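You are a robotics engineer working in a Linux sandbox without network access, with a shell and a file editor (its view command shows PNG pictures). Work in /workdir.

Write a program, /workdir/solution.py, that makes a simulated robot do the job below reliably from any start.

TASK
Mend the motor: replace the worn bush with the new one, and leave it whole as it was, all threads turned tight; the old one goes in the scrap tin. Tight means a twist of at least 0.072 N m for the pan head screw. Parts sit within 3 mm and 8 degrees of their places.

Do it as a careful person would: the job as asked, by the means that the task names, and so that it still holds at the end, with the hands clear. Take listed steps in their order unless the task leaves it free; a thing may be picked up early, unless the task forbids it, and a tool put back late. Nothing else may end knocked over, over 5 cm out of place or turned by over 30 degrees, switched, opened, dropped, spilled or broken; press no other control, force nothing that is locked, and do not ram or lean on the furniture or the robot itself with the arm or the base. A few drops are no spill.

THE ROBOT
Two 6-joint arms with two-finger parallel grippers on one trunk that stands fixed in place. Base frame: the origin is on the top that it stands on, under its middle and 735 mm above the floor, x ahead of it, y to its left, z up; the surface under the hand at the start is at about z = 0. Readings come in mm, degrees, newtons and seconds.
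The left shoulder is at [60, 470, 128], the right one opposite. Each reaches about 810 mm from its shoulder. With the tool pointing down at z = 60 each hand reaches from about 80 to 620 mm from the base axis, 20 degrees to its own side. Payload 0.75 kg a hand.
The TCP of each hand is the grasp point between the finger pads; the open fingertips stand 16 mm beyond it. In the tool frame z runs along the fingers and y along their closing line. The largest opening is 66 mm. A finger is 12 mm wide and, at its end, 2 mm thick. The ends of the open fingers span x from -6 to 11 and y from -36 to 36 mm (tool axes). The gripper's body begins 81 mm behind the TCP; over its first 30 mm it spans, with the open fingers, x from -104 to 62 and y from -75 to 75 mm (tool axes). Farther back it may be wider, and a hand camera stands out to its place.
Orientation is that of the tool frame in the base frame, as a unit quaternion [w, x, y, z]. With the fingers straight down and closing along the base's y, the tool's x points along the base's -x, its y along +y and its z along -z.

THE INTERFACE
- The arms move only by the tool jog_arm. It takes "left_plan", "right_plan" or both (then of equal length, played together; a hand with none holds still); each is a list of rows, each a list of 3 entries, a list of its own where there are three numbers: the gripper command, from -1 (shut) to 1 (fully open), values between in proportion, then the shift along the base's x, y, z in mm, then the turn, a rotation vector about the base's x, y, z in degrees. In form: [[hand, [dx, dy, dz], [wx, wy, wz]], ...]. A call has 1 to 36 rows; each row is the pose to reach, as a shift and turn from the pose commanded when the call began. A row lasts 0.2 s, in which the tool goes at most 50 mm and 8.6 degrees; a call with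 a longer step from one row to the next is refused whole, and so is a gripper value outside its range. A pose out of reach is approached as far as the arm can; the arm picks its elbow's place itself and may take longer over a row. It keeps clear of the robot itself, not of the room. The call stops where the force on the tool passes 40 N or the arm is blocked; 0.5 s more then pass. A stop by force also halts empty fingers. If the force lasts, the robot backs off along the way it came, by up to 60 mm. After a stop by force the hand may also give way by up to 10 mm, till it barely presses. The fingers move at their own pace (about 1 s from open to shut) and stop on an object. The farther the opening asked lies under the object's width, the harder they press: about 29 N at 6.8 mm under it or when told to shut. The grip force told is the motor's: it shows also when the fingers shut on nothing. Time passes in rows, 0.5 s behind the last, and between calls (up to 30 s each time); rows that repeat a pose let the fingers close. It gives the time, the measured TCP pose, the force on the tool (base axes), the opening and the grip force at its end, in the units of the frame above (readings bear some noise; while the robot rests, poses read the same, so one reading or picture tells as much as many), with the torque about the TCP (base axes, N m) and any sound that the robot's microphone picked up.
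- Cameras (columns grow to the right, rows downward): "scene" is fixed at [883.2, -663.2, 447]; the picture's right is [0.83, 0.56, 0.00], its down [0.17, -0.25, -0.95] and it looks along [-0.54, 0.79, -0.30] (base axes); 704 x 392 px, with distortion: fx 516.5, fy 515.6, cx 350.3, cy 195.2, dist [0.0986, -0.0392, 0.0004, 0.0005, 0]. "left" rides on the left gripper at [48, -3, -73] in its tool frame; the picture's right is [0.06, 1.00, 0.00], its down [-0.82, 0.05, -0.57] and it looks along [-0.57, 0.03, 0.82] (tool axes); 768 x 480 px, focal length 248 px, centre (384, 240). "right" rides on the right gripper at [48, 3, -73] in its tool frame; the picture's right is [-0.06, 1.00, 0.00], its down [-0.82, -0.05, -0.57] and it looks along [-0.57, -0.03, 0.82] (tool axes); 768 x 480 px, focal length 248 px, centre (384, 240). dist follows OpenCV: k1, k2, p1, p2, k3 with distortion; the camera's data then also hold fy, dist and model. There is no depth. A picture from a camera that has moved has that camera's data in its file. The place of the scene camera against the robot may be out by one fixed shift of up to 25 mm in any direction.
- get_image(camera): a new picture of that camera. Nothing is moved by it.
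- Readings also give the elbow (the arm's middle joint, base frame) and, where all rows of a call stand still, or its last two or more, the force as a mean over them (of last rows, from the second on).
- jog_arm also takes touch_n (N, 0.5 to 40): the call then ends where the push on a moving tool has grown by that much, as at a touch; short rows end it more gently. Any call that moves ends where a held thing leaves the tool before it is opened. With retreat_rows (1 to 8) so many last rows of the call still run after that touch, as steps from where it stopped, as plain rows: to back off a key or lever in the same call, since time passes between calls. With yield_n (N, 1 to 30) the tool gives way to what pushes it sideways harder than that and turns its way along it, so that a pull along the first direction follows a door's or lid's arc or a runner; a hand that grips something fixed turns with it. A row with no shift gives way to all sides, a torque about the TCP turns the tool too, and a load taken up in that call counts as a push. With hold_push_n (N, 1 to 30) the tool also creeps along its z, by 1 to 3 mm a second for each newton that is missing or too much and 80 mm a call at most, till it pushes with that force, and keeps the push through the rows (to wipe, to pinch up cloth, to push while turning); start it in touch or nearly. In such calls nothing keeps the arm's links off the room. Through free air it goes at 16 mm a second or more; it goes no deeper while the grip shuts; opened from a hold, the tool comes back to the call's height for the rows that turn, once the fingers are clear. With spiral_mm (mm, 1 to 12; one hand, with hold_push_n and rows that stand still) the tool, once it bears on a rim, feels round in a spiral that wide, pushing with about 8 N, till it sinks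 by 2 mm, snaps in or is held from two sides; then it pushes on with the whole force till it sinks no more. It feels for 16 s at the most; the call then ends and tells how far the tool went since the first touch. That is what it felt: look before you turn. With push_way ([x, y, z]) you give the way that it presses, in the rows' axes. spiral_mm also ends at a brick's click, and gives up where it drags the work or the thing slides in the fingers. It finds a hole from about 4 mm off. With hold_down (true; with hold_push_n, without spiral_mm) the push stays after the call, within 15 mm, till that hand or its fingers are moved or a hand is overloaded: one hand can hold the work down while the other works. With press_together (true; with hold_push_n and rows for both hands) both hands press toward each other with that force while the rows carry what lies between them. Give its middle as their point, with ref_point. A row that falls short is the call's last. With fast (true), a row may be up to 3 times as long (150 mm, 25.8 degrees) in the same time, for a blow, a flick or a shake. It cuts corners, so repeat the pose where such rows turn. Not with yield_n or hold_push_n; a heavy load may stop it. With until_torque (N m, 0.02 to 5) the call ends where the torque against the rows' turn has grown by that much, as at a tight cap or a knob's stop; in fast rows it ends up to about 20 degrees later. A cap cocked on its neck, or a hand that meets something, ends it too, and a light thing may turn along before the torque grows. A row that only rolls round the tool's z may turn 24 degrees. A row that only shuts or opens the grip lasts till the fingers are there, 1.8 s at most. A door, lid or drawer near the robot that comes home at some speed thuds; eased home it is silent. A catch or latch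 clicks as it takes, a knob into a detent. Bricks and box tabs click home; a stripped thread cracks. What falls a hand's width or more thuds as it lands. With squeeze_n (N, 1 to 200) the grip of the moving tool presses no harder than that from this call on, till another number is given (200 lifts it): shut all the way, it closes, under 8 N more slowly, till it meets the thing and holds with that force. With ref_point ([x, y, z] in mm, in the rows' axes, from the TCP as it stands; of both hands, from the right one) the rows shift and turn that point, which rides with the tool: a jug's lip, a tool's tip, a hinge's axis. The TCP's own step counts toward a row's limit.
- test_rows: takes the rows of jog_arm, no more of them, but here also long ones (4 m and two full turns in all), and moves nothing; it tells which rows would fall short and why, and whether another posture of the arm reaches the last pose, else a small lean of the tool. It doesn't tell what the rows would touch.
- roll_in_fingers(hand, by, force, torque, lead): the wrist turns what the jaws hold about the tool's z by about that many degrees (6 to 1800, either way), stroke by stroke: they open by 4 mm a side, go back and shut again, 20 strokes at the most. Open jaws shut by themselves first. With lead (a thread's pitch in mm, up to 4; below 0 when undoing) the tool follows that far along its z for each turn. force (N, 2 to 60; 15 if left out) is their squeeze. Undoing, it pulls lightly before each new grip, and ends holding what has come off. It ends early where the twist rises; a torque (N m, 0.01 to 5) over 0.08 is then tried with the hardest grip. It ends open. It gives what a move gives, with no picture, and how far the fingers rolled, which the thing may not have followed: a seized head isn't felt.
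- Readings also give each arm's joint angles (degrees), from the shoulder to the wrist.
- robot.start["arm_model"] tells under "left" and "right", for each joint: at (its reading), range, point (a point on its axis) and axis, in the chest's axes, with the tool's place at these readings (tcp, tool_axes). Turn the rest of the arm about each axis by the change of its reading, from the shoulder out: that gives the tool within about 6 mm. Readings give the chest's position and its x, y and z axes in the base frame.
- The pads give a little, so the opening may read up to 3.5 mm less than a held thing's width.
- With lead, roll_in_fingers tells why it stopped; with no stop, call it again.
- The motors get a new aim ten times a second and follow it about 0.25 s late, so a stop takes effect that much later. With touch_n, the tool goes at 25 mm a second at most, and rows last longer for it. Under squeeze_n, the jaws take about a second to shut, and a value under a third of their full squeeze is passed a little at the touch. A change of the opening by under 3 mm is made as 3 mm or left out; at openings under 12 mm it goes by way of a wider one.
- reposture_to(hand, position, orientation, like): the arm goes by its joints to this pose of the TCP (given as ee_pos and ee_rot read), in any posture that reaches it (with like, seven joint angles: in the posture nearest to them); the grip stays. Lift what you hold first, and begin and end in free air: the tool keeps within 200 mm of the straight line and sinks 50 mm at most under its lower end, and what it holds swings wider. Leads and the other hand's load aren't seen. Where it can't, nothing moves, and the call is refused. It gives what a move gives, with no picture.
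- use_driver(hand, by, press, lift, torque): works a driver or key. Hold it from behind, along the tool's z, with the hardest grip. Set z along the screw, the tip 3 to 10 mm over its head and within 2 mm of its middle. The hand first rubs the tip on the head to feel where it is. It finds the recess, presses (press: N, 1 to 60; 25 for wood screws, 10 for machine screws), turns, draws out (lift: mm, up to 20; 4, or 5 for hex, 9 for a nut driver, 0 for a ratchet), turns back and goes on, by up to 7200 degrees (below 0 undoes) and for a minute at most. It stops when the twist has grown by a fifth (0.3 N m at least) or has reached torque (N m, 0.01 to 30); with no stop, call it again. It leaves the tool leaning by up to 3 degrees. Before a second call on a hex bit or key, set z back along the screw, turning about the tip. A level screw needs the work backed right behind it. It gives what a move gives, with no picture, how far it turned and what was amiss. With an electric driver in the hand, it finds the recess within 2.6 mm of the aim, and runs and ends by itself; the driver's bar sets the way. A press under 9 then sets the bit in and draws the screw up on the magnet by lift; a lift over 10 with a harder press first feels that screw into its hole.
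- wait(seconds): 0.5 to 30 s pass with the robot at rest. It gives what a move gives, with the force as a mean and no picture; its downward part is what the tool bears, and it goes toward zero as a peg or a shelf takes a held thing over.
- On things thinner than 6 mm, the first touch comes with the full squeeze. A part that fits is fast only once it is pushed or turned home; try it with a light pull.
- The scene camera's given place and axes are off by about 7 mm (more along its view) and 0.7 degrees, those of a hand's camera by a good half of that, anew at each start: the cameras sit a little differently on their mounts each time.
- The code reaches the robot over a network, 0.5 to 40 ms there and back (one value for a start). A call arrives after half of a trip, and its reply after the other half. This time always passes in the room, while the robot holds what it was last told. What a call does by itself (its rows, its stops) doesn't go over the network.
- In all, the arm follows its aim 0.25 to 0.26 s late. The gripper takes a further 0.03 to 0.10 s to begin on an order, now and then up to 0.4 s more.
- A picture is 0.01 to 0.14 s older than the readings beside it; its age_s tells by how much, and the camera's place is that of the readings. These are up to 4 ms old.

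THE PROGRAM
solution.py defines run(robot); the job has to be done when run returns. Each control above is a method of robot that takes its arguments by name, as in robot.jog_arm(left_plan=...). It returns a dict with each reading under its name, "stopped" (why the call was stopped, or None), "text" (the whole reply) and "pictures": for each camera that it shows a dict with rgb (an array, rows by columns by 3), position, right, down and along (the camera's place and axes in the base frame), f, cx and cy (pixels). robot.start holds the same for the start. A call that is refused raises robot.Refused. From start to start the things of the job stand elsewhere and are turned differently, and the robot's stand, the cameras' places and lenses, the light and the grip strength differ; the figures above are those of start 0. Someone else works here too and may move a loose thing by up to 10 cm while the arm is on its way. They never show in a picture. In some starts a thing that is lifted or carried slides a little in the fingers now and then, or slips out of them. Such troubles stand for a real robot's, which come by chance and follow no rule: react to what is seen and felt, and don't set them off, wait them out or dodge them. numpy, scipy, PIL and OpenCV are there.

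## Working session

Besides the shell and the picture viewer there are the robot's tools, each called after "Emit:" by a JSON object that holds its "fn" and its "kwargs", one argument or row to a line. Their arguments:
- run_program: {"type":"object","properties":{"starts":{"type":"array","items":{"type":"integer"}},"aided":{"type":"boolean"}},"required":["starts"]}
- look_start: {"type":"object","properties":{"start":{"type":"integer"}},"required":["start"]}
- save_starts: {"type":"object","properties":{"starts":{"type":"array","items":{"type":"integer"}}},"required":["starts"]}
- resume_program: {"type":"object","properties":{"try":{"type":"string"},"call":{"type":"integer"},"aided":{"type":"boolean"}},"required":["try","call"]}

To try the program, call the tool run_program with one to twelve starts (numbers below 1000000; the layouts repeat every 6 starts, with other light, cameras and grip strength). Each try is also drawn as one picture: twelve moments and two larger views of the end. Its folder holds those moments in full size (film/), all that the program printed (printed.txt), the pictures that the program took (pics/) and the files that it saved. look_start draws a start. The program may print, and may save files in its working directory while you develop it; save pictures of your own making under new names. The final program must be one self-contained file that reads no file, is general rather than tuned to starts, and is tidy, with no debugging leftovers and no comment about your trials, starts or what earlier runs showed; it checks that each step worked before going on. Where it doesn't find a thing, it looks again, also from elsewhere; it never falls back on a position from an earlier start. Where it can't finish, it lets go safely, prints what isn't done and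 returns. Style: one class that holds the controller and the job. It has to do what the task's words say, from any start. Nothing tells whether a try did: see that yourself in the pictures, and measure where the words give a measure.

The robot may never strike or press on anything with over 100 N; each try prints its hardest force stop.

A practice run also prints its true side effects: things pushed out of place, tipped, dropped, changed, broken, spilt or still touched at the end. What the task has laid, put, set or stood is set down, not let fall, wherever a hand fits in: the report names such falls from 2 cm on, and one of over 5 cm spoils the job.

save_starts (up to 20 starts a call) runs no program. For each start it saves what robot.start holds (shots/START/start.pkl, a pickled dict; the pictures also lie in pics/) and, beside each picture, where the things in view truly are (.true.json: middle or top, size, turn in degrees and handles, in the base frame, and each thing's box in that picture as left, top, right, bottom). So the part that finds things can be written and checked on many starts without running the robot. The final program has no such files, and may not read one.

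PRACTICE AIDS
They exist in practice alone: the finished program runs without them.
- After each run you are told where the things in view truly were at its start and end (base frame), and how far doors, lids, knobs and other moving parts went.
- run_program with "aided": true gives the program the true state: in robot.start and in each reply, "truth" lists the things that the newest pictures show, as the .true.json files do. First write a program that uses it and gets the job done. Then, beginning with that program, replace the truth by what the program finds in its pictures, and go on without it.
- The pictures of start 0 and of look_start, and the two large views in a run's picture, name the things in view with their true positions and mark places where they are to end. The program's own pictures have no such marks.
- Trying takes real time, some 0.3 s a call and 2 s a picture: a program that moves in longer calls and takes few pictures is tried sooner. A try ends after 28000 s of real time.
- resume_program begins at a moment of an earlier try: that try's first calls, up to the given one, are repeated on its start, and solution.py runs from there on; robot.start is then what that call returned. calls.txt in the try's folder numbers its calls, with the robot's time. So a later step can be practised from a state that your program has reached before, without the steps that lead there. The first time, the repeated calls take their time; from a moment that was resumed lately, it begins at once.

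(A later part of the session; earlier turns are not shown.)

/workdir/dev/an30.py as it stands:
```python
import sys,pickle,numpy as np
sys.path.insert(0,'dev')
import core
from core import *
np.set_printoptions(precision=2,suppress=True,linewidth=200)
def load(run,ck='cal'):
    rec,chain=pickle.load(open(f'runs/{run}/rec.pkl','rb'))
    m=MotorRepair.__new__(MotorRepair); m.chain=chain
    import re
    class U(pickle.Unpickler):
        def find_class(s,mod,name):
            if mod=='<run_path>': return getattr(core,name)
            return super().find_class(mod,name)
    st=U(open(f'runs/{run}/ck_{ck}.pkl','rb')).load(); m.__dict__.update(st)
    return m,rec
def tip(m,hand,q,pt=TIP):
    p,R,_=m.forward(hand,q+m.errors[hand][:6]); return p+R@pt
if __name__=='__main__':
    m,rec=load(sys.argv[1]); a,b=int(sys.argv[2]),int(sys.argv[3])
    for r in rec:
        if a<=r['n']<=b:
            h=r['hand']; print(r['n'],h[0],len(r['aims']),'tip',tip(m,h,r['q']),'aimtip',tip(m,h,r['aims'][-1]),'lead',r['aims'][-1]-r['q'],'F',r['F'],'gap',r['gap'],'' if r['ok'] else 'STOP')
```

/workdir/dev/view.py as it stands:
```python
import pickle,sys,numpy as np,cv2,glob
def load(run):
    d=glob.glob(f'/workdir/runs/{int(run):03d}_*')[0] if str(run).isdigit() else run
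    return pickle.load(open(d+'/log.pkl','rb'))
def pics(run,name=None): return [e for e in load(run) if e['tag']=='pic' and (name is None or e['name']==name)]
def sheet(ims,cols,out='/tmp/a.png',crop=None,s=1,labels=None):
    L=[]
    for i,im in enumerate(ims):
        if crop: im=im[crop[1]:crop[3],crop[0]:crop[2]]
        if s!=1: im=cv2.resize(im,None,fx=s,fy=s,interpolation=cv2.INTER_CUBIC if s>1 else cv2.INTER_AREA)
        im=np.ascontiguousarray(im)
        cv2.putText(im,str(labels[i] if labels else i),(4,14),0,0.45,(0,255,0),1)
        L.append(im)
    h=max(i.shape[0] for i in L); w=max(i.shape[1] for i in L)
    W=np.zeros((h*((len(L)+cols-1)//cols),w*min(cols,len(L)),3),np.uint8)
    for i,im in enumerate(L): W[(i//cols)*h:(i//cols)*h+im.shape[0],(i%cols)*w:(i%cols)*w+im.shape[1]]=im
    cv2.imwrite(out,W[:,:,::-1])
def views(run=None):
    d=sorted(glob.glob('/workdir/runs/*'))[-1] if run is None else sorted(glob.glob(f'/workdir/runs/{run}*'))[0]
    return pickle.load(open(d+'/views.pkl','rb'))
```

Emit:
{"fn": "run_program", "kwargs": {
  "starts": [108,109,110,111,112,113,114,115,116,117,118,119],
  "aided": true
}}

```text
start 108: the program ran to its end; ended at 2291 s after 1282 calls; force stops 0; side effects: none; picture: runs/059_start108/film.png
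truly, at the start (base frame, mm): new bush middle [480.0, 100.0, 22.0], turned 90.0 degrees; oil slinger middle [430.0, -50.0, 114.0], turned 90.0 degrees; vented end cap middle [430.0, -50.0, 104.0], turned 90.0 degrees; bush retainer middle [430.0, -50.0, 95.0], turned 90.0 degrees; pan head screw middle [405.0, -24.0, 110.0], turned 90.0 degrees; pan head screw middle [405.0, -75.0, 110.0], turned 90.0 degrees; pan head screw middle [455.0, -75.0, 110.0], turned 90.0 degrees; pan head screw middle [455.0, -24.0, 110.0], turned 90.0 degrees; scrap tin top [390.0, 250.0, 16.0], turned 90.0 degrees; customer motor middle [415.0, -50.0, 87.0], turned 90.0 degrees; motor leaflet middle [170.0, -113.0, 133.0], turned 88.0 degrees; scrap tin middle [390.0, 250.0, 23.0], turned 90.0 degrees; motor service board middle [460.0, -50.0, 19.0], turned 90.0 degrees; service screwdriver middle [560.0, 240.0, 27.0], turned -90.0 degrees
truly, at the end (base frame, mm): oil slinger middle [428.0, -50.0, 114.0], turned 85.0 degrees; vented end cap middle [427.0, -51.0, 103.0], turned 91.0 degrees; bush retainer middle [428.0, -50.0, 95.0], turned 100.0 degrees; pan head screw middle [402.0, -25.0, 110.0], turned -38.0 degrees; pan head screw middle [403.0, -76.0, 110.0], turned 123.0 degrees; pan head screw middle [454.0, -75.0, 110.0], turned -58.0 degrees; pan head screw middle [453.0, -24.0, 110.0], turned 16.0 degrees; worn bush middle [391.0, 250.0, 26.0], turned 120.0 degrees; scrap tin top [390.0, 249.0, 16.0], turned 90.0 degrees; scrap tin middle [390.0, 249.0, 23.0], turned 90.0 degrees; service screwdriver middle [560.0, 240.0, 27.0], turned -90.0 degrees; customer motor middle [413.0, -50.0, 87.0], turned 91.0 degrees; motor leaflet middle [170.0, -113.0, 133.0], turned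 88.0 degrees; motor service board middle [460.0, -50.0, 19.0], turned 90.0 degrees

start 109: the program ran to its end; ended at 2337 s after 1329 calls; force stops 0; side effects: none; picture: runs/059_start109/film.png
truly, at the start (base frame, mm): new bush middle [480.0, 100.0, 22.0], turned 90.0 degrees; oil slinger middle [430.0, -50.0, 114.0], turned 90.0 degrees; vented end cap middle [430.0, -50.0, 104.0], turned 90.0 degrees; bush retainer middle [430.0, -50.0, 95.0], turned 90.0 degrees; pan head screw middle [405.0, -25.0, 110.0], turned 90.0 degrees; pan head screw middle [405.0, -75.0, 110.0], turned 90.0 degrees; pan head screw middle [455.0, -75.0, 110.0], turned 90.0 degrees; pan head screw middle [455.0, -25.0, 110.0], turned 90.0 degrees; scrap tin top [390.0, 250.0, 16.0], turned 90.0 degrees; motor leaflet middle [164.0, -117.0, 133.0], turned 90.0 degrees; customer motor middle [415.0, -50.0, 87.0], turned 90.0 degrees; scrap tin middle [390.0, 250.0, 23.0], turned 90.0 degrees; motor service board middle [460.0, -50.0, 19.0], turned 90.0 degrees; service screwdriver middle [560.0, 240.0, 27.0], turned -90.0 degrees
truly, at the end (base frame, mm): oil slinger middle [428.0, -50.0, 114.0], turned 81.0 degrees; vented end cap middle [428.0, -51.0, 103.0], turned 90.0 degrees; pan head screw middle [403.0, -24.0, 110.0], turned 128.0 degrees; pan head screw middle [403.0, -75.0, 110.0], turned -34.0 degrees; pan head screw middle [454.0, -76.0, 110.0], turned 56.0 degrees; pan head screw middle [454.0, -25.0, 110.0], turned 90.0 degrees; worn bush middle [391.0, 250.0, 26.0], turned 119.0 degrees; scrap tin top [390.0, 250.0, 16.0], turned 90.0 degrees; scrap tin middle [390.0, 250.0, 23.0], turned 90.0 degrees; service screwdriver middle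 [560.0, 240.0, 27.0], turned -90.0 degrees; customer motor middle [413.0, -50.0, 87.0], turned 90.0 degrees; motor leaflet middle [164.0, -117.0, 133.0], turned 90.0 degrees; motor service board middle [460.0, -50.0, 19.0], turned 90.0 degrees

start 110: the program ran to its end; ended at 2445 s after 1314 calls; force stops 0; side effects: none; picture: runs/059_start110/film.png
truly, at the start (base frame, mm): new bush middle [480.0, 100.0, 22.0], turned 90.0 degrees; vented end cap middle [430.0, -50.0, 104.0], turned 90.0 degrees; pan head screw middle [405.0, -25.0, 110.0], turned 90.0 degrees; pan head screw middle [405.0, -75.0, 110.0], turned 90.0 degrees; pan head screw middle [455.0, -75.0, 110.0], turned 90.0 degrees; pan head screw middle [455.0, -25.0, 110.0], turned 90.0 degrees; scrap tin top [390.0, 250.0, 16.0], turned 90.0 degrees; motor leaflet middle [175.0, -35.0, 133.0], turned 88.0 degrees; customer motor middle [415.0, -50.0, 87.0], turned 90.0 degrees; scrap tin middle [390.0, 250.0, 23.0], turned 90.0 degrees; motor service board middle [460.0, -50.0, 19.0], turned 90.0 degrees; service screwdriver middle [560.0, 240.0, 27.0], turned -90.0 degrees
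truly, at the end (base frame, mm): vented end cap middle [427.0, -50.0, 103.0], turned 90.0 degrees; pan head screw middle [401.0, -24.0, 110.0], turned 136.0 degrees; pan head screw middle [401.0, -75.0, 110.0], turned 165.0 degrees; pan head screw middle [452.0, -75.0, 110.0], turned 115.0 degrees; pan head screw middle [452.0, -24.0, 110.0], turned 48.0 degrees; worn bush middle [393.0, 249.0, 26.0], turned 126.0 degrees; scrap tin top [390.0, 250.0, 16.0], turned 90.0 degrees; scrap tin middle [390.0, 250.0, 23.0], turned 90.0 degrees; service screwdriver middle [560.0, 240.0, 27.0], turned -90.0 degrees; customer motor middle [412.0, -50.0, 87.0], turned 90.0 degrees; motor service board middle [460.0, -50.0, 19.0], turned 90.0 degrees; motor leaflet middle [175.0, -35.0, 133.0], turned 88.0 degrees

start 111: the program ran to its end; ended at 2500 s after 1444 calls; force stops 0; side effects: none; picture: runs/059_start111/film.png
truly, at the start (base frame, mm): new bush middle [480.0, 100.0, 22.0], turned 90.0 degrees; vented end cap middle [430.0, -50.0, 104.0], turned 90.0 degrees; pan head screw middle [405.0, -75.0, 110.0], turned 90.0 degrees; pan head screw middle [455.0, -75.0, 110.0], turned 90.0 degrees; pan head screw middle [455.0, -25.0, 110.0], turned 90.0 degrees; scrap tin top [390.0, 250.0, 16.0], turned 90.0 degrees; motor leaflet middle [180.0, -73.0, 133.0], turned 88.0 degrees; customer motor middle [415.0, -50.0, 87.0], turned 90.0 degrees; scrap tin middle [390.0, 250.0, 23.0], turned 90.0 degrees; motor service board middle [460.0, -50.0, 19.0], turned 90.0 degrees; service screwdriver middle [560.0, 240.0, 27.0], turned -90.0 degrees
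truly, at the end (base frame, mm): vented end cap middle [429.0, -49.0, 103.0], turned 91.0 degrees; pan head screw middle [402.0, -24.0, 110.0], turned -126.0 degrees; pan head screw middle [403.0, -75.0, 110.0], turned 150.0 degrees; pan head screw middle [454.0, -74.0, 110.0], turned -106.0 degrees; pan head screw middle [453.0, -23.0, 110.0], turned -178.0 degrees; worn bush middle [392.0, 251.0, 26.0], turned 125.0 degrees; scrap tin top [390.0, 250.0, 16.0], turned 90.0 degrees; scrap tin middle [390.0, 250.0, 23.0], turned 90.0 degrees; service screwdriver middle [560.0, 240.0, 27.0], turned -90.0 degrees; customer motor middle [413.0, -49.0, 87.0], turned 91.0 degrees; motor leaflet middle [180.0, -73.0, 133.0], turned 88.0 degrees; motor service board middle [460.0, -50.0, 19.0], turned 90.0 degrees

start 112: the program ran to its end; ended at 2360 s after 1312 calls; force stops 0; side effects: none; picture: runs/059_start112/film.png
truly, at the start (base frame, mm): new bush middle [480.0, 100.0, 22.0], turned 90.0 degrees; oil slinger middle [430.0, -50.0, 114.0], turned 90.0 degrees; vented end cap middle [430.0, -50.0, 104.0], turned 90.0 degrees; bush retainer middle [430.0, -50.0, 95.0], turned 90.0 degrees; pan head screw middle [405.0, -75.0, 110.0], turned 90.0 degrees; pan head screw middle [455.0, -75.0, 110.0], turned 90.0 degrees; pan head screw middle [455.0, -25.0, 110.0], turned 90.0 degrees; scrap tin top [390.0, 250.0, 16.0], turned 90.0 degrees; customer motor middle [415.0, -50.0, 87.0], turned 90.0 degrees; motor leaflet middle [167.0, -18.0, 133.0], turned 88.0 degrees; scrap tin middle [390.0, 250.0, 23.0], turned 90.0 degrees; motor service board middle [460.0, -50.0, 19.0], turned 90.0 degrees; service screwdriver middle [560.0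, 240.0, 27.0], turned -90.0 degrees
truly, at the end (base frame, mm): vented end cap middle [427.0, -51.0, 103.0], turned 91.0 degrees; bush retainer middle [427.0, -50.0, 95.0], turned 98.0 degrees; pan head screw middle [401.0, -25.0, 110.0], turned 105.0 degrees; pan head screw middle [402.0, -76.0, 110.0], turned 55.0 degrees; pan head screw middle [453.0, -75.0, 110.0], turned -111.0 degrees; pan head screw middle [452.0, -24.0, 110.0], turned 48.0 degrees; worn bush middle [389.0, 247.0, 26.0], turned 121.0 degrees; scrap tin top [390.0, 250.0, 16.0], turned 90.0 degrees; scrap tin middle [390.0, 250.0, 23.0], turned 90.0 degrees; service screwdriver middle [560.0, 240.0, 27.0], turned -90.0 degrees; customer motor middle [412.0, -50.0, 87.0], turned 91.0 degrees; motor service board middle [460.0, -50.0, 19.0], turned 90.0 degrees; motor leaflet middle [167.0, -18.0, 133.0], turned 88.0 degrees

start 113: the program ran to its end; ended at 1083 s after 560 calls; force stops 0; side effects: none; picture: runs/059_start113/film.png
truly, at the start (base frame, mm): new bush middle [480.0, 100.0, 22.0], turned 90.0 degrees; oil slinger middle [430.0, -50.0, 114.0], turned 90.0 degrees; vented end cap middle [430.0, -50.0, 104.0], turned 90.0 degrees; bush retainer middle [430.0, -50.0, 95.0], turned 90.0 degrees; pan head screw middle [405.0, -24.0, 110.0], turned 90.0 degrees; pan head screw middle [405.0, -75.0, 110.0], turned 90.0 degrees; pan head screw middle [455.0, -75.0, 110.0], turned 90.0 degrees; pan head screw middle [455.0, -24.0, 110.0], turned 90.0 degrees; scrap tin top [390.0, 250.0, 16.0], turned 90.0 degrees; motor leaflet middle [173.0, -116.0, 133.0], turned 89.0 degrees; customer motor middle [415.0, -50.0, 87.0], turned 90.0 degrees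; scrap tin middle [390.0, 250.0, 23.0], turned 90.0 degrees; motor service board middle [460.0, -50.0, 19.0], turned 90.0 degrees; service screwdriver middle [560.0, 240.0, 27.0], turned -90.0 degrees
truly, at the end (base frame, mm): new bush middle [480.0, 100.0, 22.0], turned 90.0 degrees; oil felt ring middle [430.0, -50.0, 104.0], turned 93.0 degrees; oil slinger middle [377.0, -198.0, 16.0], turned 77.0 degrees; vented end cap middle [483.0, -278.0, 42.0], turned 68.0 degrees; bush retainer middle [362.0, -278.0, 27.0], turned 122.0 degrees; pan head screw middle [470.0, -244.0, 48.0], turned 60.0 degrees; pan head screw middle [450.0, -292.0, 48.0], turned 137.0 degrees; pan head screw middle [498.0, -311.0, 48.0], turned 164.0 degrees; pan head screw middle [518.0, -264.0, 48.0], turned -121.0 degrees; worn bush middle [430.0, -49.0, 90.0], turned 90.0 degrees; scrap tin top [390.0, 250.0, 16.0], turned 90.0 degrees; customer motor middle [415.0, -49.0, 87.0], turned 91.0 degrees; motor service board middle [460.0, -50.0, 19.0], turned 90.0 degrees; motor leaflet middle [173.0, -116.0, 133.0], turned 89.0 degrees; scrap tin middle [390.0, 250.0, 23.0], turned 90.0 degrees; service screwdriver middle [560.0, 240.0, 27.0], turned -90.0 degrees

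start 114: the program ran to its end; ended at 2357 s after 1304 calls; force stops 0; side effects: none; picture: runs/059_start114/film.png
truly, at the start (base frame, mm): new bush middle [480.0, 100.0, 22.0], turned 90.0 degrees; oil slinger middle [430.0, -50.0, 114.0], turned 90.0 degrees; vented end cap middle [430.0, -50.0, 104.0], turned 90.0 degrees; pan head screw middle [405.0, -24.0, 110.0], turned 90.0 degrees; pan head screw middle [405.0, -75.0, 110.0], turned 90.0 degrees; pan head screw middle [455.0, -75.0, 110.0], turned 90.0 degrees; pan head screw middle [455.0, -24.0, 110.0], turned 90.0 degrees; scrap tin top [390.0, 250.0, 16.0], turned 90.0 degrees; motor leaflet middle [170.0, -113.0, 133.0], turned 88.0 degrees; customer motor middle [415.0, -50.0, 87.0], turned 90.0 degrees; scrap tin middle [390.0, 250.0, 23.0], turned 90.0 degrees; motor service board middle [460.0, -50.0, 19.0], turned 90.0 degrees; service screwdriver middle [560.0, 240.0, 27.0], turned -90.0 degrees
truly, at the end (base frame, mm): oil slinger middle [427.0, -49.0, 114.0], turned 81.0 degrees; vented end cap middle [428.0, -49.0, 103.0], turned 90.0 degrees; pan head screw middle [402.0, -24.0, 110.0], turned 145.0 degrees; pan head screw middle [402.0, -74.0, 110.0], turned 138.0 degrees; pan head screw middle [453.0, -74.0, 110.0], turned 150.0 degrees; pan head screw middle [453.0, -24.0, 110.0], turned -163.0 degrees; worn bush middle [392.0, 251.0, 26.0], turned 110.0 degrees; scrap tin top [390.0, 250.0, 16.0], turned 90.0 degrees; scrap tin middle [390.0, 250.0, 23.0], turned 90.0 degrees; service screwdriver middle [560.0, 240.0, 27.0], turned -90.0 degrees; customer motor middle [412.0, -49.0, 87.0], turned 90.0 degrees; motor leaflet middle [170.0, -113.0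, 133.0], turned 88.0 degrees; motor service board middle [460.0, -50.0, 19.0], turned 90.0 degrees

start 115: the program ran to its end; ended at 1397 s after 853 calls; force stops 0; side effects: none; picture: runs/059_start115/film.png
truly, at the start (base frame, mm): new bush middle [480.0, 100.0, 22.0], turned 90.0 degrees; oil slinger middle [430.0, -50.0, 114.0], turned 90.0 degrees; vented end cap middle [430.0, -50.0, 104.0], turned 90.0 degrees; pan head screw middle [405.0, -25.0, 110.0], turned 90.0 degrees; pan head screw middle [405.0, -75.0, 110.0], turned 90.0 degrees; pan head screw middle [455.0, -75.0, 110.0], turned 90.0 degrees; pan head screw middle [455.0, -25.0, 110.0], turned 90.0 degrees; scrap tin top [390.0, 250.0, 16.0], turned 90.0 degrees; motor leaflet middle [164.0, -117.0, 133.0], turned 90.0 degrees; customer motor middle [415.0, -50.0, 87.0], turned 90.0 degrees; motor service board middle [460.0, -50.0, 19.0], turned 90.0 degrees; scrap tin middle [390.0, 250.0, 23.0], turned 90.0 degrees; service screwdriver middle [560.0, 240.0, 27.0], turned -90.0 degrees
truly, at the end (base frame, mm): oil slinger middle [429.0, -49.0, 114.0], turned 84.0 degrees; vented end cap middle [429.0, -50.0, 104.0], turned 91.0 degrees; bush retainer middle [429.0, -49.0, 95.0], turned 98.0 degrees; pan head screw middle [403.0, -24.0, 115.0], turned -70.0 degrees; pan head screw middle [404.0, -75.0, 115.0], turned 156.0 degrees; pan head screw middle [455.0, -74.0, 115.0], turned -64.0 degrees; pan head screw middle [443.0, -16.0, 118.0], turned -154.0 degrees; worn bush middle [391.0, 251.0, 26.0], turned 123.0 degrees; scrap tin top [390.0, 250.0, 16.0], turned 90.0 degrees; customer motor middle [414.0, -50.0, 87.0], turned 91.0 degrees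; motor service board middle [460.0, -50.0, 19.0], turned 90.0 degrees; scrap tin middle [390.0, 250.0, 23.0], turned 90.0 degrees; service screwdriver middle [560.0, 240.0, 27.0], turned -90.0 degrees; motor leaflet middle [164.0, -117.0, 133.0], turned 90.0 degrees

start 116: the program ran to its end; ended at 2392 s after 1317 calls; force stops 0; side effects: none; picture: runs/059_start116/film.png
truly, at the start (base frame, mm): new bush middle [480.0, 100.0, 22.0], turned 90.0 degrees; oil slinger middle [430.0, -50.0, 114.0], turned 90.0 degrees; vented end cap middle [430.0, -50.0, 104.0], turned 90.0 degrees; bush retainer middle [430.0, -50.0, 95.0], turned 90.0 degrees; pan head screw middle [405.0, -24.0, 110.0], turned 90.0 degrees; pan head screw middle [405.0, -75.0, 110.0], turned 90.0 degrees; pan head screw middle [455.0, -75.0, 110.0], turned 90.0 degrees; pan head screw middle [455.0, -24.0, 110.0], turned 90.0 degrees; scrap tin top [390.0, 250.0, 16.0], turned 90.0 degrees; motor leaflet middle [175.0, -35.0, 133.0], turned 88.0 degrees; customer motor middle [415.0, -50.0, 87.0], turned 90.0 degrees; scrap tin middle [390.0, 250.0, 23.0], turned 90.0 degrees; motor service board middle [460.0, -50.0, 19.0], turned 90.0 degrees; service screwdriver middle [560.0, 240.0, 27.0], turned -90.0 degrees
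truly, at the end (base frame, mm): oil slinger middle [430.0, -50.0, 114.0], turned 87.0 degrees; vented end cap middle [429.0, -50.0, 103.0], turned 89.0 degrees; bush retainer middle [430.0, -50.0, 95.0], turned 98.0 degrees; pan head screw middle [404.0, -24.0, 110.0], turned 127.0 degrees; pan head screw middle [404.0, -75.0, 110.0], turned 121.0 degrees; pan head screw middle [455.0, -75.0, 110.0], turned 116.0 degrees; pan head screw middle [455.0, -24.0, 110.0], turned -169.0 degrees; worn bush middle [393.0, 248.0, 26.0], turned 124.0 degrees; scrap tin top [390.0, 250.0, 16.0], turned 90.0 degrees; scrap tin middle [390.0, 250.0, 23.0], turned 90.0 degrees; service screwdriver middle [560.0, 240.0, 27.0], turned -90.0 degrees; customer motor middle [415.0, -50.0, 87.0], turned 90.0 degrees; motor service board middle [460.0, -50.0, 19.0], turned 90.0 degrees; motor leaflet middle [175.0, -35.0, 133.0], turned 88.0 degrees

start 117: the program ran to its end; ended at 1029 s after 535 calls; force stops 0; side effects: mo cover is still touched; picture: runs/059_start117/film.png
truly, at the start (base frame, mm): new bush middle [480.0, 100.0, 22.0], turned 90.0 degrees; oil slinger middle [430.0, -50.0, 114.0], turned 90.0 degrees; vented end cap middle [430.0, -50.0, 104.0], turned 90.0 degrees; bush retainer middle [430.0, -50.0, 95.0], turned 90.0 degrees; pan head screw middle [405.0, -75.0, 110.0], turned 90.0 degrees; pan head screw middle [455.0, -75.0, 110.0], turned 90.0 degrees; pan head screw middle [455.0, -24.0, 110.0], turned 90.0 degrees; scrap tin top [390.0, 250.0, 16.0], turned 90.0 degrees; motor leaflet middle [180.0, -73.0, 133.0], turned 88.0 degrees; customer motor middle [415.0, -50.0, 87.0], turned 90.0 degrees; scrap tin middle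 [390.0, 250.0, 23.0], turned 90.0 degrees; motor service board middle [460.0, -50.0, 19.0], turned 90.0 degrees; service screwdriver middle [560.0, 240.0, 27.0], turned -90.0 degrees
truly, at the end (base frame, mm): new bush middle [480.0, 100.0, 22.0], turned 90.0 degrees; oil slinger middle [429.0, -49.0, 114.0], turned 90.0 degrees; vented end cap middle [492.0, -400.0, 170.0], turned -98.0 degrees; bush retainer middle [429.0, -49.0, 95.0], turned 91.0 degrees; pan head screw middle [508.0, -430.0, 182.0], turned -141.0 degrees; pan head screw middle [515.0, -380.0, 188.0], turned -20.0 degrees; pan head screw middle [468.0, -371.0, 170.0], turned -62.0 degrees; pan head screw middle [461.0, -421.0, 164.0], turned -167.0 degrees; scrap tin top [390.0, 250.0, 16.0], turned 90.0 degrees; scrap tin middle [390.0, 250.0, 23.0], turned 90.0 degrees; service screwdriver middle [560.0, 240.0, 27.0], turned -90.0 degrees; customer motor middle [414.0, -49.0, 87.0], turned 91.0 degrees; motor service board middle [460.0, -50.0, 19.0], turned 90.0 degrees

start 118: the program ran to its end; ended at 2331 s after 1354 calls; force stops 0; side effects: none; picture: runs/059_start118/film.png
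truly, at the start (base frame, mm): new bush middle [480.0, 100.0, 22.0], turned 90.0 degrees; oil slinger middle [430.0, -50.0, 114.0], turned 90.0 degrees; vented end cap middle [430.0, -50.0, 104.0], turned 90.0 degrees; bush retainer middle [430.0, -50.0, 95.0], turned 90.0 degrees; pan head screw middle [405.0, -24.0, 110.0], turned 90.0 degrees; pan head screw middle [405.0, -75.0, 110.0], turned 90.0 degrees; pan head screw middle [455.0, -75.0, 110.0], turned 90.0 degrees; pan head screw middle [455.0, -24.0, 110.0], turned 90.0 degrees; scrap tin top [390.0, 250.0, 16.0], turned 90.0 degrees; customer motor middle [415.0, -50.0, 87.0], turned 90.0 degrees; motor leaflet middle [167.0, -18.0, 133.0], turned 88.0 degrees; scrap tin middle [390.0, 250.0, 23.0], turned 90.0 degrees; motor service board middle [460.0, -50.0, 19.0], turned 90.0 degrees; service screwdriver middle [560.0, 240.0, 27.0], turned -90.0 degrees
truly, at the end (base frame, mm): vented end cap middle [430.0, -49.0, 103.0], turned 89.0 degrees; pan head screw middle [404.0, -24.0, 110.0], turned -137.0 degrees; pan head screw middle [404.0, -74.0, 110.0], turned 76.0 degrees; pan head screw middle [455.0, -74.0, 110.0], turned 56.0 degrees; pan head screw middle [455.0, -23.0, 110.0], turned 49.0 degrees; worn bush middle [390.0, 250.0, 26.0], turned 122.0 degrees; scrap tin top [390.0, 250.0, 16.0], turned 90.0 degrees; scrap tin middle [390.0, 250.0, 23.0], turned 90.0 degrees; service screwdriver middle [560.0, 240.0, 27.0], turned -90.0 degrees; customer motor middle [414.0, -49.0, 87.0], turned 90.0 degrees; motor service board middle [460.0, -50.0, 19.0], turned 90.0 degrees; motor leaflet middle [167.0, -18.0, 133.0], turned 88.0 degrees

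start 119: the program ran to its end; ended at 1430 s after 869 calls; force stops 0; side effects: none; picture: runs/059_start119/film.png
truly, at the start (base frame, mm): new bush middle [480.0, 100.0, 22.0], turned 90.0 degrees; vented end cap middle [430.0, -50.0, 104.0], turned 90.0 degrees; bush retainer middle [430.0, -50.0, 95.0], turned 90.0 degrees; pan head screw middle [405.0, -24.0, 110.0], turned 90.0 degrees; pan head screw middle [405.0, -75.0, 110.0], turned 90.0 degrees; pan head screw middle [455.0, -75.0, 110.0], turned 90.0 degrees; pan head screw middle [455.0, -24.0, 110.0], turned 90.0 degrees; scrap tin top [390.0, 250.0, 16.0], turned 90.0 degrees; motor leaflet middle [173.0, -116.0, 133.0], turned 89.0 degrees; scrap tin middle [390.0, 250.0, 23.0], turned 90.0 degrees; customer motor middle [415.0, -50.0, 87.0], turned 90.0 degrees; motor service board middle [460.0, -50.0, 19.0], turned 90.0 degrees; service screwdriver middle [560.0, 240.0, 27.0], turned -90.0 degrees
truly, at the end (base frame, mm): oil slinger middle [429.0, -49.0, 114.0], turned 88.0 degrees; vented end cap middle [429.0, -48.0, 104.0], turned 91.0 degrees; bush retainer middle [429.0, -49.0, 95.0], turned 97.0 degrees; pan head screw middle [403.0, -24.0, 115.0], turned 69.0 degrees; pan head screw middle [404.0, -75.0, 115.0], turned 158.0 degrees; pan head screw middle [455.0, -74.0, 115.0], turned 132.0 degrees; pan head screw middle [454.0, -23.0, 115.0], turned 138.0 degrees; worn bush middle [391.0, 250.0, 26.0], turned 120.0 degrees; scrap tin top [390.0, 250.0, 16.0], turned 90.0 degrees; customer motor middle [414.0, -49.0, 87.0], turned 91.0 degrees; motor service board middle [460.0, -50.0, 19.0], turned 90.0 degrees; scrap tin middle [390.0, 250.0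, 23.0], turned 90.0 degrees; service screwdriver middle [560.0, 240.0, 27.0], turned -90.0 degrees; motor leaflet middle [173.0, -116.0, 133.0], turned 89.0 degrees
```

```bash
cd /workdir; for s in 113 117; do echo == $s; grep -v "] view" runs/059_start$s/log.txt | grep -v "^  *~\|^  File\|^    " | tail -22 | cut -c1-190; done
```

```text
== 113
[550 1073s] ring bush retainer [ 480.68 -311.7    12.  ] 0.47 0.56 [-0.13 -0.17] 0.34
[550 1073s] ring bush retainer [469.68 -57.64  12.  ] 0.46 0.47 [-0.07 -0.17] 0.4
[550 1073s] ring bush retainer [406.41 -80.08  12.  ] 0.46 0.71 [ 0.01 -0.04] -0.22
[556 1079s] ring bush retainer [452.34   7.53  12.  ] 0.53 0.6 [0.08 0.32] -0.01
[556 1079s] ring bush retainer [482.33 -31.73  12.  ] 0.51 0.62 [-0.07 -0.09] -0.01
[556 1079s] ring bush retainer [473.28 -42.92  12.  ] 0.51 0.76 [-0.14 -0.15] -0.07
[556 1079s] ring bush retainer [442.5   -2.72  12.  ] 0.51 0.58 [-0.02 -0.03] -0.11
[556 1079s] ring bush retainer [457.49 -14.32  12.  ] 0.5 0.65 [0.05 0.33] 0.45
[556 1079s] ring bush retainer [478.37 -20.09  12.  ] 0.49 0.62 [-0.07  0.07] 0.1
[556 1079s] ring bush retainer [256.17 -17.87  12.  ] 0.49 0.64 [-0.01 -0.02] 0.26
[556 1079s] ring bush retainer [485.84 -50.53  12.  ] 0.48 0.58 [-0.13 -0.23] -0.28
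[556 1079s] ring bush retainer [399.48 -30.65  12.  ] 0.47 0.56 [-0.05 -0.  ] 0.06
[556 1079s] ring bush retainer [484.44  19.47  12.  ] 0.46 0.53 [-0.12 -0.15] -0.38
[556 1079s] ring bush retainer [447.59 -30.09  12.  ] 0.45 0.64 [-0.05 -0.29] 0.29
[556 1079s] ring bush retainer [444.89 -65.02  12.  ] 0.45 0.49 [0.2  0.04] -0.66
[560 1083s] ring bush retainer [490.08 -54.43  12.  ] 0.53 0.6 [-0.01 -0.02] -0.28
[560 1083s] ring bush retainer [458.14  -2.95  12.  ] 0.52 0.64 [ 0.12 -0.11] 0.08
[560 1083s] ring bush retainer [468.7  -40.58  12.  ] 0.52 0.73 [-0.11  0.01] -0.41
[560 1083s] Traceback (most recent call last):
<run_path>.Unfinished: neither hand has room to take the bush retainer

[560 1083s] real 1571.39
== 117
[404 770s] settled 2 [-0.24  0.24 -0.06 -0.46 -0.02  0.28]
[405 771s] screw 135 [413.85 -21.9  115.  ] 6.5 86.62 [-0.62  0.76  1.82]
[407 777s] torque 0.05 False -39.88 [-1.58  0.29  2.13] 7.4
[409 784s] torque 0.05 False -39.81 [ 0.22 -0.25  2.88] 7.4
[414 788s] settled 0 [ 0.36 -0.05 -2.32 -0.1   0.02 -0.13]
[415 789s] screw 135 [413.85 -21.9  115.  ] 6.5 87.82 [0.51 0.25 4.55]
[463 910s] STOP stopped in row 6 (right hand): the held thing left the tool; the commanded pose is now the measured one
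[479 944s] CHECKPOINT u135 call 479
[479 944s] TRUTH [(' end cap', [429.0, -49.0, 104.0], 0), ('ad screw', [403.0, -24.0, 115.0], 0), ('ad screw', [404.0, -75.0, 115.0], 0), ('ad screw', [455.0, -74.0, 115.0], 0), ('ad screw',
[486 957s] cap moved [-2.04  0.47 -0.24] [ 0.01 -0.17  2.24] 41
[488 959s] settled 0 [-0.07  0.71  1.16  0.04  0.01 -0.2 ]
[493 964s] settled 4 [ 0.09  0.16 -0.45 -0.19 -0.06 -0.12]
[496 966s] cap in hand [-0.39  0.16  0.14] [ 0.27 -0.12 -0.27] 28
[497 968s] cap lift [-0.53 -0.33 15.75] [0.4, 0.3, -2.9]
[498 972s] drawn cap's boss [-1.39  0.98  7.8 ] 29.1
[499 975s] brought cap's boss [-0.43 -0.53 -2.09]
[500 978s] brought cap's boss [-0.01 -1.8  -1.25]
[501 979s] STOP stopped in row 4 (right hand): the held thing left the tool; the commanded pose is now the measured one
[535 1029s] Traceback (most recent call last):
<run_path>.Unfinished: the cap was not found standing on the board

[535 1029s] real 1559.27
```

```bash
cd /workdir && for s in 115 119; do echo == $s; grep -v "] view" runs/059_start$s/log.txt | grep -v "^  *~\|^  File\|^    " | awk '/CHECKPOINT on3/{f=1} f' | grep -v "\] tap\|brought\|settled\|post" | tail -32 | cut -c1-190; done
```

```text
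== 115
[794 1333s] CHECKPOINT on3 call 794
[794 1333s] TRUTH [('new bush', [429.0, -49.0, 90.0], 0), ('elt ring', [429.0, -49.0, 104.0], 0), (' slinger', [429.0, -49.0, 114.0], 0), ('retainer', [429.0, -49.0, 95.0], 0), ('orn bush', 
[812 1353s] cap in hand [-0.09 -0.09  0.12] [ 0.12 -0.43 -0.22] 28
[825 1371s] cap in hand [ 0.02  0.01 -0.04] [-0.49  0.08 -0.12] 21
[828 1375s] cap in hand [-0.03  0.01 -0.02] [ 0.05 -0.03 -0.01] 22
[828 1375s] heads [[-0.4, 0.5], [-0.2, -0.4], [-1.0, 0.6], [-0.7, -1.7]] [0.96 0.96 0.76 0.18]
[828 1375s] pattern [-0.5   0.35 -0.53] [0.4  0.55 0.59 0.  ]
[831 1378s] heights [ 6.75  3.5  10.75  6.75] [17.94 17.92 17.92 17.93] 1.25
[831 1378s] TRUE ([([429.0, -49.0, 122.0], 0)], [(128.0, 0), (137.0, 79), (128.0, 0), (128.0, 0)])
[846 1391s] heights [7.25 7.25 8.   8.25] [3.57 1.74 2.82 2.48] 2.0
[846 1391s] TRUE ([([430.0, -49.0, 106.0], 1)], [(115.0, 0), (121.0, 80), (115.0, 0), (115.0, 0)])
[846 1391s] VERDICT [2.32 0.49 2.32 2.23] [5.6 5.6 5.6 5.6]
[848 1393s] pressing 0.6 [-0.27 -0.75 -0.54] [4.5, 5.4, 1.9] 28.8
[848 1393s] working [-0.27 -0.75  0.16] [4.5, 5.4, 1.9]
[853 1397s] cap moved [ 0.1  -0.67 -0.36] [-0.29 -0.32  1.72] 37
[853 1397s] Traceback (most recent call last):
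<run_path>.Unfinished: a place is out of the left arm's reach

[853 1397s] real 1904.99
== 119
[819 1372s] CHECKPOINT on3 call 819
[819 1372s] TRUTH [('new bush', [429.0, -49.0, 90.0], 0), ('elt ring', [428.0, -49.0, 104.0], 0), (' slinger', [429.0, -49.0, 114.0], 0), ('retainer', [429.0, -49.0, 95.0], 0), ('orn bush', 
[838 1394s] cap in hand [-0.54  0.66 -0.14] [ 0.   -0.25  0.44] 29
[847 1409s] cap in hand [ 0.11 -0.01  0.03] [ 0.07 -0.52  0.42] 21
[850 1413s] cap in hand [-0.01 -0.01 -0.01] [ 0.1  -0.01  0.05] 26
[850 1413s] heads [[-0.3, -0.6], [-0.3, -1.5], [0.1, -0.5], [0.8, -1.0]] [0.82 0.87 0.8  0.29]
[850 1413s] pattern [-0.15 -0.95 -0.01] [0.36 0.52 0.49 0.  ]
[853 1416s] heights [4.   4.   3.75 4.25] [16.84 16.37 16.62 16.58] 0.5
[853 1416s] TRUE ([([429.0, -48.0, 120.0], 1)], [(127.0, 1), (126.0, 1), (127.0, 1), (127.0, 1)])
[862 1423s] heights [3.5  3.75 3.5  4.  ] [8.17 6.38 7.48 7.08] 0.25
[862 1423s] TRUE ([([430.0, -48.0, 111.0], 2)], [(119.0, 2), (116.0, 1), (117.0, 2), (117.0, 2)])
[862 1423s] VERDICT [-0.5  -0.25 -0.5   0.  ] [2.43 4.22 3.12 3.52]
[864 1426s] pressing 0.6 [ 0.43  0.34 -0.19] [3.6, 4.8, 1.0] 28.9
[864 1426s] working [0.43 0.34 0.51] [3.6, 4.8, 1.0]
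[869 1430s] cap moved [ 0.51  0.55 -0.59] [-0.01 -0.15  0.88] 39
[869 1430s] Traceback (most recent call last):
<run_path>.Unfinished: a place is out of the left arm's reach

[869 1430s] real 1905.56
```

```bash
cd /workdir && grep -n "" runs/059_start113/log.txt | awk -F: '/CHECKPOINT off0/{f=1} f' | grep -v "ring bush retainer.* 0\.[0-6][0-9]* \[" | cut -c1-170 | head -50; python3 dev/an30.py 059_start115 826 832;  python3 dev/an30.py 059_start117 499 505; grep "" runs/059_start117/log.txt | awk '/\[501 /{f=1} f' | head -12 | cut -c1-150
```

```text
110:[513 1029s] CHECKPOINT off0 call 513
111:[513 1029s] TRUTH [('new bush', [480.0, 100.0, 22.0], 0), (' slinger', [377.0, -198.0, 16.0], 0), ('retainer', [430.0, -49.0, 95.0], 0), ('er motor', [415.0, -49.0, 8
112:[519 1035s] view 31 right tip [430.03 -49.34 180.48] gap 37.8
113:[519 1035s] posts 3 [-0.21  0.   -0.01] [ 0.   -0.02 -0.06  0.06  0.06 -0.04]
114:[521 1038s] settled 0 [-0.98  0.88  0.39  0.2   0.17  0.09]
115:[524 1041s] settled 2 [-0.42 -0.81 -0.08 -0.21  0.01  0.14]
116:[527 1043s] view 32 right tip [431.74 -46.64  96.42] gap 28.1
117:[527 1043s] took bush retainer [ 8.14  0.   30.62] [ 7.76 -0.2  30.74] 0.76 28.1 33.1
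118:[528 1047s] HEARD  pop pop
119:[528 1047s] drawn bush retainer [ 0.14 -0.4   9.28] 28.1
120:[529 1050s] brought bush retainer [ 2.58 -0.37  1.03]
121:[530 1052s] STOP stopped in row 8 (right hand): the held thing left the tool; the commanded pose is now the measured one
122:[532 1055s] LOST bush retainer [ 385.5  -262.12   62.99]
123:[537 1059s] view 33 right tip [ 382.5  -263.72   74.1 ] gap 65.9
136:[541 1063s] view 34 right tip [ 383.92 -264.83  195.95] gap 65.9
137:[541 1063s] ring bush retainer [ 476.8  -240.14   12.  ] 0.56 0.73 [-0.12 -0.09] 0.34
139:[545 1068s] view 35 right tip [ 527.22 -262.47   74.3 ] gap 65.9
152:[550 1073s] view 36 right tip [ 334.38 -204.87  194.03] gap 65.9
153:[550 1073s] ring bush retainer [ 477.83 -242.61   12.  ] 0.54 0.76 [-0.1  -0.05] 0.52
164:[550 1073s] ring bush retainer [406.41 -80.08  12.  ] 0.46 0.71 [ 0.01 -0.04] -0.22
165:[556 1079s] view 37 right tip [405.98 -80.14 193.7 ] gap 65.9
168:[556 1079s] ring bush retainer [473.28 -42.92  12.  ] 0.51 0.76 [-0.14 -0.15] -0.07
178:[560 1083s] view 38 right tip [356.99 -20.54 194.49] gap 65.9
181:[560 1083s] ring bush retainer [468.7  -40.58  12.  ] 0.52 0.73 [-0.11  0.01] -0.41
182:[560 1083s] Traceback (most recent call last):
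183:  File "solution.py", line 1471, in guarded
184:    try: f()
185:         ~^^
186:  File "solution.py", line 1502, in <lambda>
187:    s=D2(robot,RESUME); s.guarded(lambda: go(s))
188:                                          ~~^^^
189:  File "solution.py", line 1498, in go
190:    name=NAMES[s.step]; _,f,*a=steps[s.step]; f(*a); s.step+=1; s.checkpoint(name)
191:                                              ~^^^^
192:  File "solution.py", line 1005, in take_off
193:    return self.lay_out(hand, held, self.beside_motor(LAYOUT[ring]))
194:           ~~~~~~~~~~~~^^^^^^^^^^^^^^^^^^^^^^^^^^^^^^^^^^^^^^^^^^^^^
195:  File "solution.py", line 979, in lay_out
196:    held = self.pick_up(hand, held.ring)
197:  File "solution.py", line 949, in pick_up
198:    raise Unfinished(f"neither hand has room to take the {ring.name}")
199:<run_path>.Unfinished: neither hand has room to take the bush retainer
200:
201:[560 1083s] real 1571.39
826 r 10 tip [427.1  -42.53 146.42] aimtip [429.47 -44.11 166.88] lead [-0.3  -2.09  0.08  0.   -0.46  0.21] F [3.8, 5.9, 0.4] gap 28.8 
829 r 2 tip [428.63 -42.69 141.58] aimtip [430.17 -41.88 156.62] lead [-0.08 -1.14 -0.63  0.03  0.05  0.2 ] F [1.6, 1.4, -1.1] gap 28.8 
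832 r 2 tip [428.3  -43.25 141.16] aimtip [430.12 -41.96 158.77] lead [-0.08 -1.38 -0.63  0.02 -0.14 -0.  ] F [1.8, 3.5, 0.2] gap 28.8 
499 r 14 tip [ 483.93 -277.73  222.76] aimtip [ 483.92 -280.22  237.78] lead [-0.31 -1.65 -0.22  0.08 -0.34 -0.46] F [3.3, 2.1, 1.2] gap 28.7 
500 r 9 tip [ 484.33 -279.08   75.6 ] aimtip [ 487.06 -278.67   79.59] lead [-0.01 -0.24 -0.31 -0.3  -0.17  0.82] F [1.3, 0.5, -0.2] gap 28.7 
502 r 6 tip [ 484.86 -276.74   66.42] aimtip [ 485.52 -274.35   65.57] lead [ 0.4   0.02  0.31 -0.65 -0.88  0.56] F [1.4, 0.2, -0.7] gap 0.0 STOP
503 r 1 tip [ 485.55 -277.62   68.91] aimtip [ 488.08 -275.55   77.43] lead [ 0.06 -0.73 -0.46  0.07  0.03  0.02] F [0.5, -0.1, 1.6] gap 21.2 
504 r 3 tip [ 483.87 -277.59   97.54] aimtip [ 491.15 -276.68  117.92] lead [-0.44 -1.42 -1.52  0.46  0.41 -0.54] F [-0.5, 0.4, -3.8] gap 21.2 
505 r 1 tip [ 483.93 -277.44   97.92] aimtip [ 491.15 -276.68  117.92] lead [-0.42 -1.4  -1.47  0.39  0.37 -0.53] F [0.1, 0.1, -3.1] gap 21.2 
[501 979s] STOP stopped in row 4 (right hand): the held thing left the tool; the commanded pose is now the measured one
[508 988s] view 27 right tip [ 486.63 -277.99  117.12] gap 21.2
[514 1004s] view 28 right tip [ 488.81 -278.53  194.93] gap 21.2
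[518 1008s] view 29 right tip [ 438.45 -218.67  194.97] gap 21.2
[522 1013s] view 30 right tip [ 436.47 -339.52  194.73] gap 21.2
[526 1017s] view 31 right tip [ 535.35 -279.14  190.16] gap 21.2
[531 1024s] view 32 right tip [ 498.77 -161.06  193.97] gap 21.2
[535 1029s] view 33 right tip [ 496.08 -399.21  195.76] gap 21.2
[535 1029s] Traceback (most recent call last):
  File "solution.py", line 1471, in guarded
    try: f()
         ~^^
```

```bash
cd /workdir && python3 - <<'E'
import sys; sys.path.insert(0,'dev')
from view import *
A=[v for v in views('059_start117') if v['n']>500][:2]
B=[v for v in views('059_start115') if v['n'] in (828,853)]
C=[v for v in views('059_start113') if v['n']>535][:2]
print([(v['id'],v['n']) for v in A+B+C])
for v in A: print([(t['name'][-8:],t.get('centre'),t.get('tilt')) for t in v['truth'] if 'cap' in t['name'] or 'head' in t['name']])
sheet([v['rgb'] for v in A+B+C],2)
E
```

```text
[(27, 508), (28, 514), (71, 828), (74, 853), (33, 537), (34, 541)]
[(' end cap', [474.0, -278.0, 90.0], 7), ('ad screw', [457.0, -247.0, 101.0], 7), ('ad screw', [442.0, -295.0, 95.0], 7), ('ad screw', [492.0, -311.0, 92.0], 7), ('ad screw', [505.0, -263.0, 98.0], 7)]
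[(' end cap', [486.0, -277.0, 169.0], 22), ('ad screw', [509.0, -302.0, 181.0], 22), ('ad screw', [503.0, -251.0, 187.0], 22), ('ad screw', [455.0, -255.0, 168.0], 22), ('ad screw', [461.0, -305.0, 162.0], 22)]
```

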